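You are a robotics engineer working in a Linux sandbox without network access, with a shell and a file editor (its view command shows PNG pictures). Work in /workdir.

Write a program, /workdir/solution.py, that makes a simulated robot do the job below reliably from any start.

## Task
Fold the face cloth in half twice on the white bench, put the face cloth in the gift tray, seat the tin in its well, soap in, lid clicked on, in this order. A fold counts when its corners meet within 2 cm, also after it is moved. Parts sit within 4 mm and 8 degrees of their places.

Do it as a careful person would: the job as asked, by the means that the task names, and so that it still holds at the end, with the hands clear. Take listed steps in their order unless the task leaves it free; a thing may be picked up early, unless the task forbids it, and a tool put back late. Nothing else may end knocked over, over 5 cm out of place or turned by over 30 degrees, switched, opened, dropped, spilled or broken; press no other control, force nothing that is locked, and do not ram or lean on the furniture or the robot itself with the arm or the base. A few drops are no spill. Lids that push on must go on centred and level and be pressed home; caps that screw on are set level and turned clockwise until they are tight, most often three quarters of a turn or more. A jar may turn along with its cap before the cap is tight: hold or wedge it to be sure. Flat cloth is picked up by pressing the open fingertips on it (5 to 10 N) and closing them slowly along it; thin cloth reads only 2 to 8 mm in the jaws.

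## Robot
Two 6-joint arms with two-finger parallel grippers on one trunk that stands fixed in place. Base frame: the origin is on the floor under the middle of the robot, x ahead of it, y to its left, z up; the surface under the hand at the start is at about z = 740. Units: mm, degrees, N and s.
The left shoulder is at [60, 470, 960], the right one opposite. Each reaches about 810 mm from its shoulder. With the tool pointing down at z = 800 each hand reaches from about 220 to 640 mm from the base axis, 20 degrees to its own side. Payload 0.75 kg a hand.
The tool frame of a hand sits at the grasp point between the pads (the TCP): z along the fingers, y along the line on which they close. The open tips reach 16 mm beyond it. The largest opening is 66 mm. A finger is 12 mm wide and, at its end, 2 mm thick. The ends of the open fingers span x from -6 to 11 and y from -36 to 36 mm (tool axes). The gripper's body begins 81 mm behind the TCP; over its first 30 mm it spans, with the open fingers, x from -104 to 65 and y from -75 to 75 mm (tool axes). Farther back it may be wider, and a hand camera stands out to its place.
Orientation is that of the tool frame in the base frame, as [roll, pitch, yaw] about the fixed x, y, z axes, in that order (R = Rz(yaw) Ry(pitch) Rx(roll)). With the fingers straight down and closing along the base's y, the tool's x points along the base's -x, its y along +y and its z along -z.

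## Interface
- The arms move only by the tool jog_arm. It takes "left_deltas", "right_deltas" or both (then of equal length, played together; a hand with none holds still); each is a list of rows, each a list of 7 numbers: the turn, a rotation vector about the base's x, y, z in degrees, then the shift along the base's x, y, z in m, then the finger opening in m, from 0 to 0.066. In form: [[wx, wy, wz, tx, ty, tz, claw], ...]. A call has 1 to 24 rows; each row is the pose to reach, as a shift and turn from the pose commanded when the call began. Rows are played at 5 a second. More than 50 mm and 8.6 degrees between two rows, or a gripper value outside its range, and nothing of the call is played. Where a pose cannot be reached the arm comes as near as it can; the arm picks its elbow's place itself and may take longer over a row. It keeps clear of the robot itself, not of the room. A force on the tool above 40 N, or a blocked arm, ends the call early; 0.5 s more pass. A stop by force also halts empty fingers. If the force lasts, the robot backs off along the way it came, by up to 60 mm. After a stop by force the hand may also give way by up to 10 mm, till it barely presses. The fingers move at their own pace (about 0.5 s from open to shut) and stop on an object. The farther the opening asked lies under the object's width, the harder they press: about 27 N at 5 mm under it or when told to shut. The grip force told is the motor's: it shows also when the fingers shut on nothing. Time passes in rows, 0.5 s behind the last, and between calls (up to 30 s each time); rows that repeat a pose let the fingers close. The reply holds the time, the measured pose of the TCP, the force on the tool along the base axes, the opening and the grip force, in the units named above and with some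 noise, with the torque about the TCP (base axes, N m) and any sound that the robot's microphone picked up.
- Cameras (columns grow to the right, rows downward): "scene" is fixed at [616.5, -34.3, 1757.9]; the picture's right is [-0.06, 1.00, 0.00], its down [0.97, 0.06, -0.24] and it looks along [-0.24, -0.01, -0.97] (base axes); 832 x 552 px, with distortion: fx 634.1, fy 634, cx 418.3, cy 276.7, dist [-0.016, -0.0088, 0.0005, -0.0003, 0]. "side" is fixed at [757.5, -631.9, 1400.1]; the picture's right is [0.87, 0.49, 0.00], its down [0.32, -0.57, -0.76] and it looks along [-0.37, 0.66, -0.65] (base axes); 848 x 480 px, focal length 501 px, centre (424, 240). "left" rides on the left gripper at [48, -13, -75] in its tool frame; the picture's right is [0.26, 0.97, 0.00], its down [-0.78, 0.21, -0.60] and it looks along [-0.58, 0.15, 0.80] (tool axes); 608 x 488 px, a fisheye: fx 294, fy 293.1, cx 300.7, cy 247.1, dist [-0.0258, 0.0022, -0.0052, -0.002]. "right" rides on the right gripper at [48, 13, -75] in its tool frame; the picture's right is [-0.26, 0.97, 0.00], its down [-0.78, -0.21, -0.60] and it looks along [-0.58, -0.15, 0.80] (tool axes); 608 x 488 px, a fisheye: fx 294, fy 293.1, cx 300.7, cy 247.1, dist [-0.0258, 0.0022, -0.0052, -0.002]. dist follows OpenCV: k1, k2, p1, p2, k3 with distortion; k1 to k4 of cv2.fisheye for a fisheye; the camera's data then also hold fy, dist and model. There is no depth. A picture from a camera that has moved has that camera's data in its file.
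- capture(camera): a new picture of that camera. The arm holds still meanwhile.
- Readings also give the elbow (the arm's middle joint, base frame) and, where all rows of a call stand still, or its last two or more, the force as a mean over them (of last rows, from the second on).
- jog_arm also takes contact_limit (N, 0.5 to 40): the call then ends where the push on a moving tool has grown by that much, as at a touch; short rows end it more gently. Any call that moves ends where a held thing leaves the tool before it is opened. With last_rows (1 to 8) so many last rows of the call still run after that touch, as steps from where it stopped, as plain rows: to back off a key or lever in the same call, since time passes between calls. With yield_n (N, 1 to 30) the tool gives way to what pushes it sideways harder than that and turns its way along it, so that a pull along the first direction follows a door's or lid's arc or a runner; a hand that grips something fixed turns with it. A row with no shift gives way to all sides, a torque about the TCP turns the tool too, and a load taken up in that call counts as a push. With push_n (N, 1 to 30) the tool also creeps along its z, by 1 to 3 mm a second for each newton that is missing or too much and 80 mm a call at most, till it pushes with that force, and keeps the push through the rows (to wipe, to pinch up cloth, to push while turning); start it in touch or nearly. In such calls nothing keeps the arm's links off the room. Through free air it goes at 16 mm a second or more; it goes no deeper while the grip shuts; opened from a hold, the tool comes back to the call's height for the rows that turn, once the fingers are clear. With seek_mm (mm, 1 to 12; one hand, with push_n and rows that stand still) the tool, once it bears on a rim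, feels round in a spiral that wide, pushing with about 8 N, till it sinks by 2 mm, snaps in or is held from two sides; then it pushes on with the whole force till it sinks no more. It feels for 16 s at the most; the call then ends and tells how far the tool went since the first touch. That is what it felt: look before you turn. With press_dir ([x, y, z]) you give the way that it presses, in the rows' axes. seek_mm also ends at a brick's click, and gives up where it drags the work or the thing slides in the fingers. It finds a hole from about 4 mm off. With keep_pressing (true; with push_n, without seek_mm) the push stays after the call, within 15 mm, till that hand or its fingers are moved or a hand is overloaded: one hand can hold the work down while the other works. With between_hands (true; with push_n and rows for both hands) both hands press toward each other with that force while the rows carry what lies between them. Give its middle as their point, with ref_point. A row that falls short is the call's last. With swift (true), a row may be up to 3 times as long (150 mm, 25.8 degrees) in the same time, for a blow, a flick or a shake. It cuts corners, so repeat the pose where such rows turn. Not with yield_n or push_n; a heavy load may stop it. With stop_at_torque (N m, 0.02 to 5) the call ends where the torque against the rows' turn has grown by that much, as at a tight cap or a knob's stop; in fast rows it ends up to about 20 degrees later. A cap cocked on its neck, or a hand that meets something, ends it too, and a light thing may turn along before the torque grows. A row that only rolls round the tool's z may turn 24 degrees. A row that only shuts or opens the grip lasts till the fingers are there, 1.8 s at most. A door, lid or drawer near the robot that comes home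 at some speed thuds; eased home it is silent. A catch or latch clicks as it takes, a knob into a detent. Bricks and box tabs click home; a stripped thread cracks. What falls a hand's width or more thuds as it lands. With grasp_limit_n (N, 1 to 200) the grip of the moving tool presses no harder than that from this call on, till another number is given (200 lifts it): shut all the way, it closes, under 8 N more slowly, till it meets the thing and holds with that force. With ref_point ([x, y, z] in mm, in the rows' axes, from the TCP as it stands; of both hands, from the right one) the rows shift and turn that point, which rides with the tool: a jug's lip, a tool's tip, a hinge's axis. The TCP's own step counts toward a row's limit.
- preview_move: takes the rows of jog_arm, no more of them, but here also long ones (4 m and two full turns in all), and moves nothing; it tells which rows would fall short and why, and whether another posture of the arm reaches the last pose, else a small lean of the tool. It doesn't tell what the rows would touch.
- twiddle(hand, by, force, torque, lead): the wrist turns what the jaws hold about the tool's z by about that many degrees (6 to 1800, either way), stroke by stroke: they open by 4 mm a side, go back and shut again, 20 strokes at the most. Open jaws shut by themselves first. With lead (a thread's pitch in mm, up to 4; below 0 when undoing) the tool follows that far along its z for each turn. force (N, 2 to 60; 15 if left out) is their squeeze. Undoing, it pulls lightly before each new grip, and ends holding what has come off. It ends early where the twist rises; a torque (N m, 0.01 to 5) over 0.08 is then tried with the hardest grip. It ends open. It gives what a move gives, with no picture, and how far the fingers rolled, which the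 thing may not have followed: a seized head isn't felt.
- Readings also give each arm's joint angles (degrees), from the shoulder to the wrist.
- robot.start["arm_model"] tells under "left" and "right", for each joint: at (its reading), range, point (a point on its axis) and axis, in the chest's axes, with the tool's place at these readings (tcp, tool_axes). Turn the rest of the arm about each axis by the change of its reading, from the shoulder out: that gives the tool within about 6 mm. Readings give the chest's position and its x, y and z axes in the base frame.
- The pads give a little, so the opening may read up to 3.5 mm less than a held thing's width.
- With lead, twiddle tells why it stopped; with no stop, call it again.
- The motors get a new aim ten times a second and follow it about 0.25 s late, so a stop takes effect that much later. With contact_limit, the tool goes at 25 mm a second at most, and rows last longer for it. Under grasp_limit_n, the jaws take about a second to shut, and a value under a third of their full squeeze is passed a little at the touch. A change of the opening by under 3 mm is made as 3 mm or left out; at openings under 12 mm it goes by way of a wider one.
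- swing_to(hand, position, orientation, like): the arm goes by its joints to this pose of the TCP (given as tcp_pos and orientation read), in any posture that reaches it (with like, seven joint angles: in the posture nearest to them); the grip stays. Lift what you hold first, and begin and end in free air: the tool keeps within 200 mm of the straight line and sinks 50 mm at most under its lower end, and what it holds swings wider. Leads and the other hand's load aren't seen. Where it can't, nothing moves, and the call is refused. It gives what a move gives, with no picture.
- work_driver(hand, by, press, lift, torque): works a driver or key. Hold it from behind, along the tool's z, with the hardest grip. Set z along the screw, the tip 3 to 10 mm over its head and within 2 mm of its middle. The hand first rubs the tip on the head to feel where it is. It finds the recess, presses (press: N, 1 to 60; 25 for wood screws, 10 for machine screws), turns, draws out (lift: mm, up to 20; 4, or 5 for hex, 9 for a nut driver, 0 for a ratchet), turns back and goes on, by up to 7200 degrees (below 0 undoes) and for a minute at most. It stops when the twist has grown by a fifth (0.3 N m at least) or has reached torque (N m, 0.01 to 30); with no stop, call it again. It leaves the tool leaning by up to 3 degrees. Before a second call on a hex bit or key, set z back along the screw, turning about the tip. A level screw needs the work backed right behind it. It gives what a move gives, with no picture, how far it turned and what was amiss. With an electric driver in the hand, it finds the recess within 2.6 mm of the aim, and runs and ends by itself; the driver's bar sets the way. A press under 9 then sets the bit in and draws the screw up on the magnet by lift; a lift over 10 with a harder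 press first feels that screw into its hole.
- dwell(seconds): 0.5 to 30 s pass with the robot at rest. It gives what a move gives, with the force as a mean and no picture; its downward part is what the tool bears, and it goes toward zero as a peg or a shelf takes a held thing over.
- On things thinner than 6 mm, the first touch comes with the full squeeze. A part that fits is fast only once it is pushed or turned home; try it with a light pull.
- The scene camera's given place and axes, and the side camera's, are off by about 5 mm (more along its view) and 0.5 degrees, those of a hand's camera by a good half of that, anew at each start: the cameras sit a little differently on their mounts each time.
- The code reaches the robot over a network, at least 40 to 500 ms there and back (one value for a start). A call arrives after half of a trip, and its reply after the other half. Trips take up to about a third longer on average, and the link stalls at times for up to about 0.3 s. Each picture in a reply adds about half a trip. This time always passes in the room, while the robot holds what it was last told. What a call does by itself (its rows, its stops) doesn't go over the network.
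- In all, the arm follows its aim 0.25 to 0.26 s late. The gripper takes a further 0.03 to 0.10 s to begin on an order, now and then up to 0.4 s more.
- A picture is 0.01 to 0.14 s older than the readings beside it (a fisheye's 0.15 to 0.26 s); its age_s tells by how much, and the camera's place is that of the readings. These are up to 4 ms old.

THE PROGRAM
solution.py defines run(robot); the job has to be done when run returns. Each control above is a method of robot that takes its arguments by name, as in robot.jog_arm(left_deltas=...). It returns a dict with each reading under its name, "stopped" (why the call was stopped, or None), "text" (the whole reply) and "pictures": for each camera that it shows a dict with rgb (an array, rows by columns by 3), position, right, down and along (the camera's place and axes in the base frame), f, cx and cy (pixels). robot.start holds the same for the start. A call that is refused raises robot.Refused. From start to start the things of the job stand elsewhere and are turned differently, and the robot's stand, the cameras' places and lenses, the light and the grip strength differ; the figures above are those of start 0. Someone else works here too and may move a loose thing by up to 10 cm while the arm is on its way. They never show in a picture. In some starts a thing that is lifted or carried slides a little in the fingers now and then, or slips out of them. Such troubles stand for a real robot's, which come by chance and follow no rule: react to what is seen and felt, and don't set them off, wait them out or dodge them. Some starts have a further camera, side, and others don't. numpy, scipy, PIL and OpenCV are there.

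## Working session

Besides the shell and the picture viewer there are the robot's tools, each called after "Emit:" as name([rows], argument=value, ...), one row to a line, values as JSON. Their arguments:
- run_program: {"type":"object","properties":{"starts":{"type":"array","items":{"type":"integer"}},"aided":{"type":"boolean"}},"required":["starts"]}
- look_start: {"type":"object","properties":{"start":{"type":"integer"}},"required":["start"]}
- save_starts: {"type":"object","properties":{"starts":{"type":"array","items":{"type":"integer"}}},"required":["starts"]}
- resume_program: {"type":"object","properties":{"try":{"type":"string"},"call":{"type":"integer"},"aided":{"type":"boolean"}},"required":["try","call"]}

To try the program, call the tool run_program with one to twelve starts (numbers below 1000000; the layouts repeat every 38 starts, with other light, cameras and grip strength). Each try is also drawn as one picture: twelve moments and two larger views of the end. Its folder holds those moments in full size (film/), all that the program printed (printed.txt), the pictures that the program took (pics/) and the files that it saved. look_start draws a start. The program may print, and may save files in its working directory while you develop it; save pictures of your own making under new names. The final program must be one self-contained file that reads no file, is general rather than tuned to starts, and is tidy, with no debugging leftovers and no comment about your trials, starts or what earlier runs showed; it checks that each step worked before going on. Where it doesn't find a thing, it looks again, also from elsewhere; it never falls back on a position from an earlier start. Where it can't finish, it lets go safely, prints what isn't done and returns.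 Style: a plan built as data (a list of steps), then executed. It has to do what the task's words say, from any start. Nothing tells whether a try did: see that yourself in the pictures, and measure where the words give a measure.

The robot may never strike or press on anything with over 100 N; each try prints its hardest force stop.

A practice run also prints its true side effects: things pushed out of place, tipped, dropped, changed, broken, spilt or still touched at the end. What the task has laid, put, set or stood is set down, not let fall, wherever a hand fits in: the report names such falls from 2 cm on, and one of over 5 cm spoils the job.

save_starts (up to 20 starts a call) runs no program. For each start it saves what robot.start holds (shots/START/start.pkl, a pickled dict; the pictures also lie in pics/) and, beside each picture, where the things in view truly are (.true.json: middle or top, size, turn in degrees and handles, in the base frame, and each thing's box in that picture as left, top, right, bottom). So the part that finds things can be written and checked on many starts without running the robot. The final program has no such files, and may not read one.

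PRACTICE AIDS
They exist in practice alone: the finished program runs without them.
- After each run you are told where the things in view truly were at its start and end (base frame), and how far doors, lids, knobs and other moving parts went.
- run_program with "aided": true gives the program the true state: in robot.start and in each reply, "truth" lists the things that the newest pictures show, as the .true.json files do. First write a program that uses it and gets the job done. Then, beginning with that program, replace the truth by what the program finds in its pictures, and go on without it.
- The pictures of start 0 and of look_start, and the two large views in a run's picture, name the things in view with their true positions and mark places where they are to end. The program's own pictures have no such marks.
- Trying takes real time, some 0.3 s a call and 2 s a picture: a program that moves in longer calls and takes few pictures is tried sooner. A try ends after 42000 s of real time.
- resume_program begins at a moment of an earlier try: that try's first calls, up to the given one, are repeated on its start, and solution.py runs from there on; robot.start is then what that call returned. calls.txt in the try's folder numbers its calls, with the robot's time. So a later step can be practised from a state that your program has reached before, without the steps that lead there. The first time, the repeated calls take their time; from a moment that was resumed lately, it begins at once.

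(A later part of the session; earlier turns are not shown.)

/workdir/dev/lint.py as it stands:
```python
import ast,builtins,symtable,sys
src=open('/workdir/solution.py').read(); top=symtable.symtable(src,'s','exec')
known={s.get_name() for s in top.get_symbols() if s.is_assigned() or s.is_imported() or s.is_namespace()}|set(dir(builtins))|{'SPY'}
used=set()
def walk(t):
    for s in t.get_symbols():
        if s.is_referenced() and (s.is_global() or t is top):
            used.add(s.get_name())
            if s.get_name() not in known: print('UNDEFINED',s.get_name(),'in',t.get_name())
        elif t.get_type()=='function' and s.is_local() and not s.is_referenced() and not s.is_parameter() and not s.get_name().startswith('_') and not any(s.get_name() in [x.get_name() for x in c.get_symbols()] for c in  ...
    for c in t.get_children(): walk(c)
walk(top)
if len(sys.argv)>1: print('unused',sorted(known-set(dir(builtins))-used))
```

Emit:
run_program(starts=[77,82,83,90,93,94,96,105,109,111,112,113], aided=true)

```text
start 77: the program ran to its end; ended at 43 s after 25 calls; force stops 0; side effects: none; picture: runs/033_start77/film.png
truly, at the start (base frame, mm): face cloth middle [504.0, -229.0, 743.0], its own corners [[309.0, -124.0, 743.0], [397.0, -413.0, 743.0], [689.0, -330.0, 743.0], [601.0, -41.0, 743.0]], 100% lying open; white bench top [630.0, 140.0, 740.0], turned -90.0 degrees; gift tray top [532.0, 207.0, 745.0], turned -90.0 degrees; gift tray middle [532.0, 170.0, 754.0], turned -90.0 degrees; soap tin middle [289.0, 269.0, 760.0], turned 101.0 degrees; round soap middle [316.0, 155.0, 758.0], turned 90.0 degrees; soap tin lid middle [293.0, 33.0, 752.0], turned 10.0 degrees; tin board middle [316.0, 155.0, 743.0], turned -90.0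 degrees; folded yellow t-shirt middle [453.0, 506.0, 775.0], turned -89.0 degrees; folded yellow t-shirt middle [470.0, 511.0, 755.0], turned -91.0 degrees; shirt board middle [460.0, 510.0, 743.0], turned -90.0 degrees
truly, at the end (base frame, mm): face cloth middle [504.0, -229.0, 743.0], its own corners [[309.0, -124.0, 743.0], [397.0, -413.0, 743.0], [689.0, -330.0, 743.0], [601.0, -41.0, 743.0]], 100% lying open; white bench top [630.0, 140.0, 740.0], turned -90.0 degrees; gift tray top [532.0, 207.0, 745.0], turned -90.0 degrees; gift tray middle [532.0, 170.0, 754.0], turned -90.0 degrees; soap tin middle [289.0, 269.0, 760.0], turned 101.0 degrees; round soap middle [316.0, 155.0, 758.0], turned 90.0 degrees; soap tin lid middle [293.0, 33.0, 752.0], turned 10.0 degrees; tin board middle [316.0, 155.0, 743.0], turned -90.0 degrees
<run_path>.Trouble: the cloth has moved

start 82: the program ran to its end; ended at 182 s after 110 calls; force stops 0; side effects: none; picture: runs/033_start82/film.png
truly, at the start (base frame, mm): face cloth middle [519.0, -187.0, 743.0], its own corners [[384.0, -12.0, 743.0], [345.0, -311.0, 743.0], [646.0, -355.0, 743.0], [684.0, -56.0, 743.0]], 100% lying open; white bench top [680.0, 190.0, 740.0], turned -90.0 degrees; gift tray top [579.0, 236.0, 745.0], turned -94.0 degrees; gift tray middle [577.0, 199.0, 754.0], turned -94.0 degrees; soap tin middle [333.0, 311.0, 760.0], turned 63.0 degrees; round soap middle [366.0, 205.0, 758.0], turned 90.0 degrees; soap tin lid middle [315.0, 105.0, 751.0], turned 104.0 degrees; tin board middle [366.0, 205.0, 743.0], turned -90.0 degrees
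truly, at the end (base frame, mm): face cloth middle [584.0, 234.0, 760.0], its own corners [[660.0, 309.0, 752.0], [654.0, 300.0, 759.0], [656.0, 295.0, 768.0], [652.0, 299.0, 748.0]], 26% lying open; white bench top [680.0, 190.0, 740.0], turned -90.0 degrees; gift tray top [579.0, 236.0, 745.0], turned -94.0 degrees; gift tray middle [577.0, 199.0, 754.0], turned -94.0 degrees; soap tin middle [333.0, 311.0, 760.0], turned 63.0 degrees; round soap middle [366.0, 205.0, 758.0], turned 90.0 degrees; soap tin lid middle [315.0, 105.0, 751.0], turned 104.0 degrees; folded yellow t-shirt middle [504.0, 556.0, 775.0], turned -89.0 degrees; folded yellow t-shirt middle [521.0, 561.0, 755.0], turned -91.0 degrees; shirt board middle [510.0, 560.0, 743.0], turned -90.0 degrees; tin board middle [366.0, 205.0, 743.0], turned -90.0 degrees
f12 c16 f16 c14

start 83: the program ran to its end; ended at 178 s after 105 calls; force stops 0; side effects: none; picture: runs/033_start83/film.png
truly, at the start (base frame, mm): face cloth middle [561.0, -174.0, 743.0], its own corners [[403.0, -19.0, 743.0], [406.0, -321.0, 743.0], [710.0, -323.0, 743.0], [706.0, -21.0, 743.0]], 100% lying open; white bench top [680.0, 190.0, 740.0], turned -90.0 degrees; gift tray top [570.0, 228.0, 745.0], turned -99.0 degrees; gift tray middle [564.0, 191.0, 754.0], turned -99.0 degrees; soap tin middle [363.0, 273.0, 760.0], turned 89.0 degrees; round soap middle [361.0, 183.0, 758.0], turned 89.0 degrees; soap tin lid middle [316.0, 55.0, 750.0], turned -169.0 degrees; tin board middle [361.0, 183.0, 743.0], turned -91.0 degrees
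truly, at the end (base frame, mm): face cloth middle [575.0, 223.0, 761.0], its own corners [[653.0, 290.0, 749.0], [649.0, 283.0, 758.0], [652.0, 276.0, 767.0], [649.0, 275.0, 748.0]], 26% lying open; white bench top [680.0, 190.0, 740.0], turned -90.0 degrees; gift tray top [570.0, 228.0, 745.0], turned -99.0 degrees; gift tray middle [564.0, 191.0, 754.0], turned -99.0 degrees; soap tin middle [363.0, 273.0, 760.0], turned 89.0 degrees; round soap middle [361.0, 183.0, 758.0], turned 89.0 degrees; soap tin lid middle [316.0, 55.0, 750.0], turned -169.0 degrees; folded yellow t-shirt middle [504.0, 556.0, 775.0], turned -89.0 degrees; folded yellow t-shirt middle [521.0, 561.0, 755.0], turned -91.0 degrees; shirt board middle [510.0, 560.0, 743.0], turned -90.0 degrees; tin board middle [361.0, 183.0, 743.0], turned -91.0 degrees
f11 c14 f14 c15

start 90: the program ran to its end; ended at 167 s after 106 calls; force stops 0; side effects: none; picture: runs/033_start90/film.png
truly, at the start (base frame, mm): face cloth middle [570.0, -78.0, 743.0], its own corners [[424.0, 89.0, 743.0], [404.0, -212.0, 743.0], [707.0, -238.0, 743.0], [727.0, 63.0, 743.0]], 100% lying open; white bench top [730.0, 290.0, 740.0], turned -90.0 degrees; gift tray top [619.0, 330.0, 745.0], turned -83.0 degrees; gift tray middle [623.0, 292.0, 754.0], turned -83.0 degrees; soap tin middle [375.0, 446.0, 759.0], turned -20.0 degrees; round soap middle [416.0, 305.0, 758.0], turned 90.0 degrees; soap tin lid middle [383.0, 217.0, 752.0], turned -54.0 degrees; tin board middle [416.0, 305.0, 743.0], turned -90.0 degrees; folded yellow t-shirt middle [554.0, 656.0, 775.0], turned -89.0 degrees
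truly, at the end (base frame, mm): face cloth middle [618.0, 327.0, 761.0], its own corners [[668.0, 417.0, 751.0], [674.0, 405.0, 759.0], [682.0, 398.0, 766.0], [667.0, 405.0, 748.0]], 26% lying open; white bench top [730.0, 290.0, 740.0], turned -90.0 degrees; gift tray top [619.0, 330.0, 745.0], turned -83.0 degrees; gift tray middle [623.0, 292.0, 754.0], turned -83.0 degrees; soap tin middle [375.0, 446.0, 759.0], turned -20.0 degrees; round soap middle [416.0, 305.0, 758.0], turned 90.0 degrees; soap tin lid middle [383.0, 217.0, 752.0], turned -54.0 degrees; tin board middle [416.0, 305.0, 743.0], turned -90.0 degrees; folded yellow t-shirt middle [554.0, 656.0, 775.0], turned -89.0 degrees; folded yellow t-shirt middle [571.0, 661.0, 755.0], turned -91.0 degrees; shirt board middle [560.0, 660.0, 743.0], turned -90.0 degrees
f12 c17 f17 c23

start 93: the program ran to its end; ended at 37 s after 27 calls; force stops 0; side effects: none; picture: runs/033_start93/film.png
truly, at the start (base frame, mm): face cloth middle [486.0, -248.0, 743.0], its own corners [[281.0, -165.0, 743.0], [399.0, -442.0, 743.0], [681.0, -328.0, 743.0], [562.0, -51.0, 743.0]], 100% lying open; white bench top [630.0, 140.0, 740.0], turned -90.0 degrees; gift tray top [530.0, 193.0, 745.0], turned -90.0 degrees; gift tray middle [530.0, 156.0, 754.0], turned -90.0 degrees; soap tin middle [291.0, 289.0, 760.0], turned -168.0 degrees; round soap middle [316.0, 155.0, 758.0], turned 90.0 degrees; soap tin lid middle [300.0, 79.0, 752.0], turned -33.0 degrees; tin board middle [316.0, 155.0, 743.0], turned -90.0 degrees; folded yellow t-shirt middle [454.0, 506.0, 775.0], turned -89.0 degrees; folded yellow t-shirt middle [471.0, 511.0, 755.0], turned -91.0 degrees; shirt board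 middle [460.0, 510.0, 743.0], turned -90.0 degrees
truly, at the end (base frame, mm): face cloth middle [486.0, -248.0, 743.0], its own corners [[281.0, -165.0, 743.0], [399.0, -442.0, 743.0], [681.0, -328.0, 743.0], [562.0, -51.0, 743.0]], 100% lying open; white bench top [630.0, 140.0, 740.0], turned -90.0 degrees; gift tray top [530.0, 193.0, 745.0], turned -90.0 degrees; gift tray middle [530.0, 156.0, 754.0], turned -90.0 degrees; soap tin middle [291.0, 289.0, 760.0], turned -168.0 degrees; round soap middle [316.0, 155.0, 758.0], turned 90.0 degrees; soap tin lid middle [300.0, 79.0, 752.0], turned -33.0 degrees; tin board middle [316.0, 155.0, 743.0], turned -90.0 degrees
<run_path>.Trouble: the cloth has moved

start 94: the program ran to its end; ended at 212 s after 113 calls; force stops 0; side effects: none; picture: runs/033_start94/film.png
truly, at the start (base frame, mm): face cloth middle [524.0, -122.0, 743.0], its own corners [[344.0, 7.0, 743.0], [394.0, -291.0, 743.0], [694.0, -246.0, 743.0], [644.0, 51.0, 743.0]], 100% lying open; white bench top [730.0, 290.0, 740.0], turned -90.0 degrees; gift tray top [631.0, 326.0, 745.0], turned -85.0 degrees; gift tray middle [634.0, 289.0, 754.0], turned -85.0 degrees; soap tin middle [392.0, 443.0, 760.0], turned 78.0 degrees; round soap middle [410.0, 316.0, 758.0], turned 91.0 degrees; soap tin lid middle [388.0, 181.0, 751.0], turned 86.0 degrees; tin board middle [410.0, 316.0, 743.0], turned -89.0 degrees
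truly, at the end (base frame, mm): face cloth middle [640.0, 316.0, 759.0], its own corners [[704.0, 395.0, 748.0], [704.0, 393.0, 754.0], [704.0, 391.0, 767.0], [707.0, 369.0, 748.0]], 27% lying open; white bench top [730.0, 290.0, 740.0], turned -90.0 degrees; gift tray top [631.0, 326.0, 745.0], turned -85.0 degrees; gift tray middle [634.0, 289.0, 754.0], turned -85.0 degrees; soap tin middle [392.0, 443.0, 760.0], turned 78.0 degrees; round soap middle [410.0, 316.0, 758.0], turned 91.0 degrees; soap tin lid middle [388.0, 181.0, 751.0], turned 86.0 degrees; tin board middle [410.0, 316.0, 743.0], turned -89.0 degrees; folded yellow t-shirt middle [554.0, 656.0, 775.0], turned -89.0 degrees; folded yellow t-shirt middle [571.0, 661.0, 755.0], turned -91.0 degrees; shirt board middle [560.0, 660.0, 743.0], turned -90.0 degrees
f17 c25 f25 c26

start 96: the program ran to its end; ended at 193 s after 110 calls; force stops 0; side effects: none; picture: runs/033_start96/film.png
truly, at the start (base frame, mm): face cloth middle [559.0, -143.0, 743.0], its own corners [[406.0, 17.0, 743.0], [400.0, -285.0, 743.0], [703.0, -296.0, 743.0], [709.0, 6.0, 743.0]], 100% lying open; white bench top [680.0, 190.0, 740.0], turned -90.0 degrees; gift tray top [574.0, 229.0, 745.0], turned -74.0 degrees; gift tray middle [584.0, 192.0, 754.0], turned -74.0 degrees; soap tin middle [312.0, 326.0, 759.0], turned -169.0 degrees; round soap middle [355.0, 216.0, 758.0], turned 87.0 degrees; soap tin lid middle [351.0, 126.0, 752.0], turned 87.0 degrees; tin board middle [355.0, 216.0, 743.0], turned -93.0 degrees; folded yellow t-shirt middle [503.0, 556.0, 775.0], turned -89.0 degrees; folded yellow t-shirt middle [520.0, 561.0, 755.0], turned -91.0 degrees; shirt board middle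 [510.0, 560.0, 743.0], turned -90.0 degrees
truly, at the end (base frame, mm): face cloth middle [570.0, 216.0, 762.0], its own corners [[608.0, 304.0, 748.0], [612.0, 310.0, 752.0], [615.0, 308.0, 758.0], [596.0, 290.0, 748.0]], 27% lying open; white bench top [680.0, 190.0, 740.0], turned -90.0 degrees; gift tray top [574.0, 229.0, 745.0], turned -74.0 degrees; gift tray middle [584.0, 192.0, 754.0], turned -74.0 degrees; soap tin middle [312.0, 326.0, 759.0], turned -169.0 degrees; round soap middle [355.0, 216.0, 758.0], turned 87.0 degrees; soap tin lid middle [351.0, 126.0, 752.0], turned 87.0 degrees; folded yellow t-shirt middle [503.0, 556.0, 775.0], turned -89.0 degrees; folded yellow t-shirt middle [520.0, 561.0, 755.0], turned -91.0 degrees; shirt board middle [510.0, 560.0, 743.0], turned -90.0 degrees; tin board middle [355.0, 216.0, 743.0], turned -93.0 degrees
f18 c17 f17 c26

start 105: the program ran to its end; ended at 208 s after 114 calls; force stops 0; side effects: none; picture: runs/033_start105/film.png
truly, at the start (base frame, mm): face cloth middle [501.0, -223.0, 743.0], its own corners [[307.0, -116.0, 743.0], [391.0, -406.0, 743.0], [685.0, -326.0, 743.0], [600.0, -37.0, 743.0]], 100% lying open; white bench top [680.0, 190.0, 740.0], turned -90.0 degrees; gift tray top [571.0, 241.0, 745.0], turned -98.0 degrees; gift tray middle [566.0, 204.0, 754.0], turned -98.0 degrees; soap tin middle [301.0, 266.0, 758.0], turned -138.0 degrees; round soap middle [350.0, 175.0, 758.0], turned 86.0 degrees; soap tin lid middle [344.0, 85.0, 752.0], turned 86.0 degrees; tin board middle [350.0, 175.0, 743.0], turned -94.0 degrees
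truly, at the end (base frame, mm): face cloth middle [574.0, 235.0, 761.0], its own corners [[648.0, 313.0, 753.0], [648.0, 301.0, 758.0], [646.0, 299.0, 765.0], [634.0, 290.0, 748.0]], 26% lying open; white bench top [680.0, 190.0, 740.0], turned -90.0 degrees; gift tray top [571.0, 241.0, 745.0], turned -98.0 degrees; gift tray middle [566.0, 204.0, 754.0], turned -98.0 degrees; soap tin middle [301.0, 266.0, 758.0], turned -138.0 degrees; round soap middle [350.0, 175.0, 758.0], turned 86.0 degrees; soap tin lid middle [344.0, 85.0, 752.0], turned 86.0 degrees; folded yellow t-shirt middle [504.0, 556.0, 775.0], turned -89.0 degrees; folded yellow t-shirt middle [521.0, 561.0, 755.0], turned -91.0 degrees; shirt board middle [510.0, 560.0, 743.0], turned -90.0 degrees; tin board middle [350.0, 175.0, 743.0], turned -94.0 degrees
f11 c20 f20 c26

start 109: the program ran to its end; ended at 174 s after 104 calls; force stops 0; side effects: none; picture: runs/033_start109/film.png
truly, at the start (base frame, mm): face cloth middle [501.0, -93.0, 743.0], its own corners [[333.0, 51.0, 743.0], [356.0, -250.0, 743.0], [660.0, -232.0, 743.0], [635.0, 69.0, 743.0]], 100% lying open; white bench top [680.0, 290.0, 740.0], turned -90.0 degrees; gift tray top [561.0, 332.0, 745.0], turned -86.0 degrees; gift tray middle [564.0, 294.0, 754.0], turned -86.0 degrees; soap tin middle [341.0, 411.0, 760.0], turned -123.0 degrees; round soap middle [348.0, 309.0, 758.0], turned 87.0 degrees; soap tin lid middle [343.0, 219.0, 752.0], turned 87.0 degrees; tin board middle [348.0, 309.0, 743.0], turned -93.0 degrees; folded yellow t-shirt middle [504.0, 656.0, 775.0], turned -89.0 degrees; folded yellow t-shirt middle [521.0, 661.0, 755.0], turned -91.0 degrees; shirt board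 middle [510.0, 660.0, 743.0], turned -90.0 degrees
truly, at the end (base frame, mm): face cloth middle [558.0, 331.0, 762.0], its own corners [[631.0, 404.0, 752.0], [627.0, 384.0, 759.0], [635.0, 385.0, 766.0], [615.0, 412.0, 748.0]], 27% lying open; white bench top [680.0, 290.0, 740.0], turned -90.0 degrees; gift tray top [561.0, 332.0, 745.0], turned -86.0 degrees; gift tray middle [564.0, 294.0, 754.0], turned -86.0 degrees; soap tin middle [341.0, 411.0, 760.0], turned -123.0 degrees; round soap middle [348.0, 309.0, 758.0], turned 87.0 degrees; soap tin lid middle [343.0, 219.0, 752.0], turned 87.0 degrees; tin board middle [348.0, 309.0, 743.0], turned -93.0 degrees; folded yellow t-shirt middle [504.0, 656.0, 775.0], turned -89.0 degrees; folded yellow t-shirt middle [521.0, 661.0, 755.0], turned -91.0 degrees; shirt board middle [510.0, 660.0, 743.0], turned -90.0 degrees
f24 c25 f25 c34

start 111: the program ran to its end; ended at 190 s after 102 calls; force stops 0; side effects: none; picture: runs/033_start111/film.png
truly, at the start (base frame, mm): face cloth middle [539.0, -171.0, 743.0], its own corners [[342.0, -70.0, 743.0], [435.0, -357.0, 743.0], [726.0, -268.0, 743.0], [632.0, 19.0, 743.0]], 100% lying open; white bench top [730.0, 240.0, 740.0], turned -90.0 degrees; gift tray top [606.0, 284.0, 745.0], turned -92.0 degrees; gift tray middle [605.0, 247.0, 754.0], turned -92.0 degrees; soap tin middle [355.0, 372.0, 757.0], turned -97.0 degrees; round soap middle [416.0, 255.0, 758.0], turned 90.0 degrees; soap tin lid middle [380.0, 107.0, 750.0], turned -104.0 degrees; tin board middle [416.0, 255.0, 743.0], turned -90.0 degrees
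truly, at the end (base frame, mm): face cloth middle [610.0, 281.0, 761.0], its own corners [[674.0, 365.0, 752.0], [673.0, 356.0, 759.0], [684.0, 346.0, 767.0], [669.0, 353.0, 748.0]], 26% lying open; white bench top [730.0, 240.0, 740.0], turned -90.0 degrees; gift tray top [606.0, 284.0, 745.0], turned -92.0 degrees; gift tray middle [605.0, 247.0, 754.0], turned -92.0 degrees; soap tin middle [355.0, 372.0, 757.0], turned -97.0 degrees; round soap middle [416.0, 255.0, 758.0], turned 90.0 degrees; soap tin lid middle [380.0, 107.0, 750.0], turned -104.0 degrees; folded yellow t-shirt middle [553.0, 606.0, 775.0], turned -89.0 degrees; tin board middle [416.0, 255.0, 743.0], turned -90.0 degrees; folded yellow t-shirt middle [570.0, 611.0, 755.0], turned -91.0 degrees; shirt board middle [560.0, 610.0, 743.0], turned -90.0 degrees
f10 c15 f15 c21

start 112: the program ran to its end; ended at 181 s after 109 calls; force stops 0; side effects: none; picture: runs/033_start112/film.png
truly, at the start (base frame, mm): face cloth middle [533.0, -148.0, 743.0], its own corners [[358.0, -12.0, 743.0], [397.0, -311.0, 743.0], [698.0, -278.0, 743.0], [659.0, 21.0, 743.0]], 100% lying open; white bench top [680.0, 190.0, 740.0], turned -90.0 degrees; gift tray top [558.0, 258.0, 745.0], turned -88.0 degrees; gift tray middle [560.0, 221.0, 754.0], turned -88.0 degrees; soap tin middle [294.0, 304.0, 757.0], turned 112.0 degrees; round soap middle [356.0, 215.0, 758.0], turned 92.0 degrees; soap tin lid middle [308.0, 87.0, 750.0], turned 37.0 degrees; tin board middle [356.0, 215.0, 743.0], turned -88.0 degrees; folded yellow t-shirt middle [503.0, 556.0, 775.0], turned -89.0 degrees; folded yellow t-shirt middle [520.0, 561.0, 755.0], turned -91.0 degrees; shirt board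 middle [510.0, 560.0, 743.0], turned -90.0 degrees
truly, at the end (base frame, mm): face cloth middle [564.0, 253.0, 760.0], its own corners [[624.0, 345.0, 748.0], [618.0, 337.0, 755.0], [612.0, 335.0, 764.0], [631.0, 314.0, 748.0]], 28% lying open; white bench top [680.0, 190.0, 740.0], turned -90.0 degrees; gift tray top [558.0, 258.0, 745.0], turned -88.0 degrees; gift tray middle [560.0, 221.0, 754.0], turned -88.0 degrees; soap tin middle [294.0, 304.0, 757.0], turned 112.0 degrees; round soap middle [356.0, 215.0, 758.0], turned 92.0 degrees; soap tin lid middle [308.0, 87.0, 750.0], turned 37.0 degrees; folded yellow t-shirt middle [503.0, 556.0, 775.0], turned -89.0 degrees; folded yellow t-shirt middle [520.0, 561.0, 755.0], turned -91.0 degrees; shirt board middle [510.0, 560.0, 743.0], turned -90.0 degrees; tin board middle [356.0, 215.0, 743.0], turned -88.0 degrees
f12 c21 f21 c31

start 113: the program ran to its end; ended at 44 s after 26 calls; force stops 0; side effects: none; picture: runs/033_start113/film.png
truly, at the start (base frame, mm): face cloth middle [532.0, -252.0, 743.0], its own corners [[369.0, -102.0, 743.0], [382.0, -403.0, 743.0], [686.0, -396.0, 743.0], [672.0, -94.0, 743.0]], 100% lying open; white bench top [680.0, 140.0, 740.0], turned -90.0 degrees; gift tray top [575.0, 181.0, 745.0], turned -97.0 degrees; gift tray middle [571.0, 144.0, 754.0], turned -97.0 degrees; soap tin middle [346.0, 227.0, 760.0], turned 19.0 degrees; round soap middle [366.0, 155.0, 758.0], turned 90.0 degrees; soap tin lid middle [333.0, 16.0, 750.0], turned 111.0 degrees; tin board middle [366.0, 155.0, 743.0], turned -90.0 degrees
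truly, at the end (base frame, mm): face cloth middle [532.0, -252.0, 743.0], its own corners [[369.0, -102.0, 743.0], [382.0, -403.0, 743.0], [686.0, -396.0, 743.0], [672.0, -94.0, 743.0]], 100% lying open; white bench top [680.0, 140.0, 740.0], turned -90.0 degrees; gift tray top [575.0, 181.0, 745.0], turned -97.0 degrees; gift tray middle [571.0, 144.0, 754.0], turned -97.0 degrees; soap tin middle [346.0, 227.0, 760.0], turned 19.0 degrees; round soap middle [366.0, 155.0, 758.0], turned 90.0 degrees; soap tin lid middle [333.0, 16.0, 750.0], turned 111.0 degrees; tin board middle [366.0, 155.0, 743.0], turned -90.0 degrees
<run_path>.Trouble: the cloth has moved
```

```bash
cd /workdir; ls; ls src dev; wc -l src/*; cat dev/build.sh
```

```text
__pycache__
dev
pics
runs
shots
solution.py
src
start0
dev:
an1.py
an2.py
build.sh
camerr.py
e1.py
e2.py
e3.py
e4.py
f1.py
fing.py
fing2.py
g_fold_014.py
g_fold_025.py
g_fold_026.py
g_fold_028.py
g_fold_029.py
g_fold_030.py
g_fold_032.py
g_fold_old.py
geo.py
h_pack_021.py
hooks.py
img
kin.py
layouts.txt
ld.py
lib0.py
lint.py
m10.py
m11.py
m4.py
m5.py
m6.py
m7.py
m8.py
m9.py
mock.py
mont.py
ov.py
pm.py
pm2.py
poseerr.pkl
sheet.py
t1.py
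t10.py
t11.py
t12.py
t13.py
t14.py
t15.py
t16.py
t17.py
t18.py
t19.py
t2.py
t20.py
t21.py
t22.py
t23.py
t24.py
t25.py
t26.py
t27.py
t28.py
t29.py
t3.py
t30.py
t31.py
t32.py
t33.py
t4.py
t40.py
t41.py
t42.py
t43.py
t44.py
t45.py
t5.py
t50.py
t51.py
t52.py
t53.py
t54.py
t55.py
t56.py
t57.py
t58.py
t59.py
t6.py
t60.py
t61.py
t62.py
t63.py
t64.py
t65.py
t66.py
t67.py
t68.py
t69.py
t7.py
t70.py
t71.py
t8.py
t9.py
tab.py
tray1.py
x1.py
x10.py
x11.py
x12.py
x13.py
x14.py
x15.py
x16.py
x17.py
x18.py
x2.py
x3.py
x4.py
x5.py
x6.py
x7.py
x8.py
x9.py
zoom.py

src:
a_base.py
b_view.py
c_parts.py
d_cloth.py
e_arm.py
f_cal.py
g_fold.py
h_pack.py
y_plan.py
  111 src/a_base.py
  272 src/b_view.py
  113 src/c_parts.py
   95 src/d_cloth.py
  236 src/e_arm.py
  147 src/f_cal.py
  278 src/g_fold.py
  303 src/h_pack.py
   39 src/y_plan.py
 1594 total
#!/bin/bash
# build.sh [experiment]  -> solution.py
cd /workdir
if [ -n "$1" ]; then cat src/[a-y]_*.py dev/hooks.py dev/$1.py > solution.py; else cat src/[a-z]_*.py > solution.py; fi
python3 -m py_compile solution.py && python3 dev/lint.py && wc -l solution.py
```

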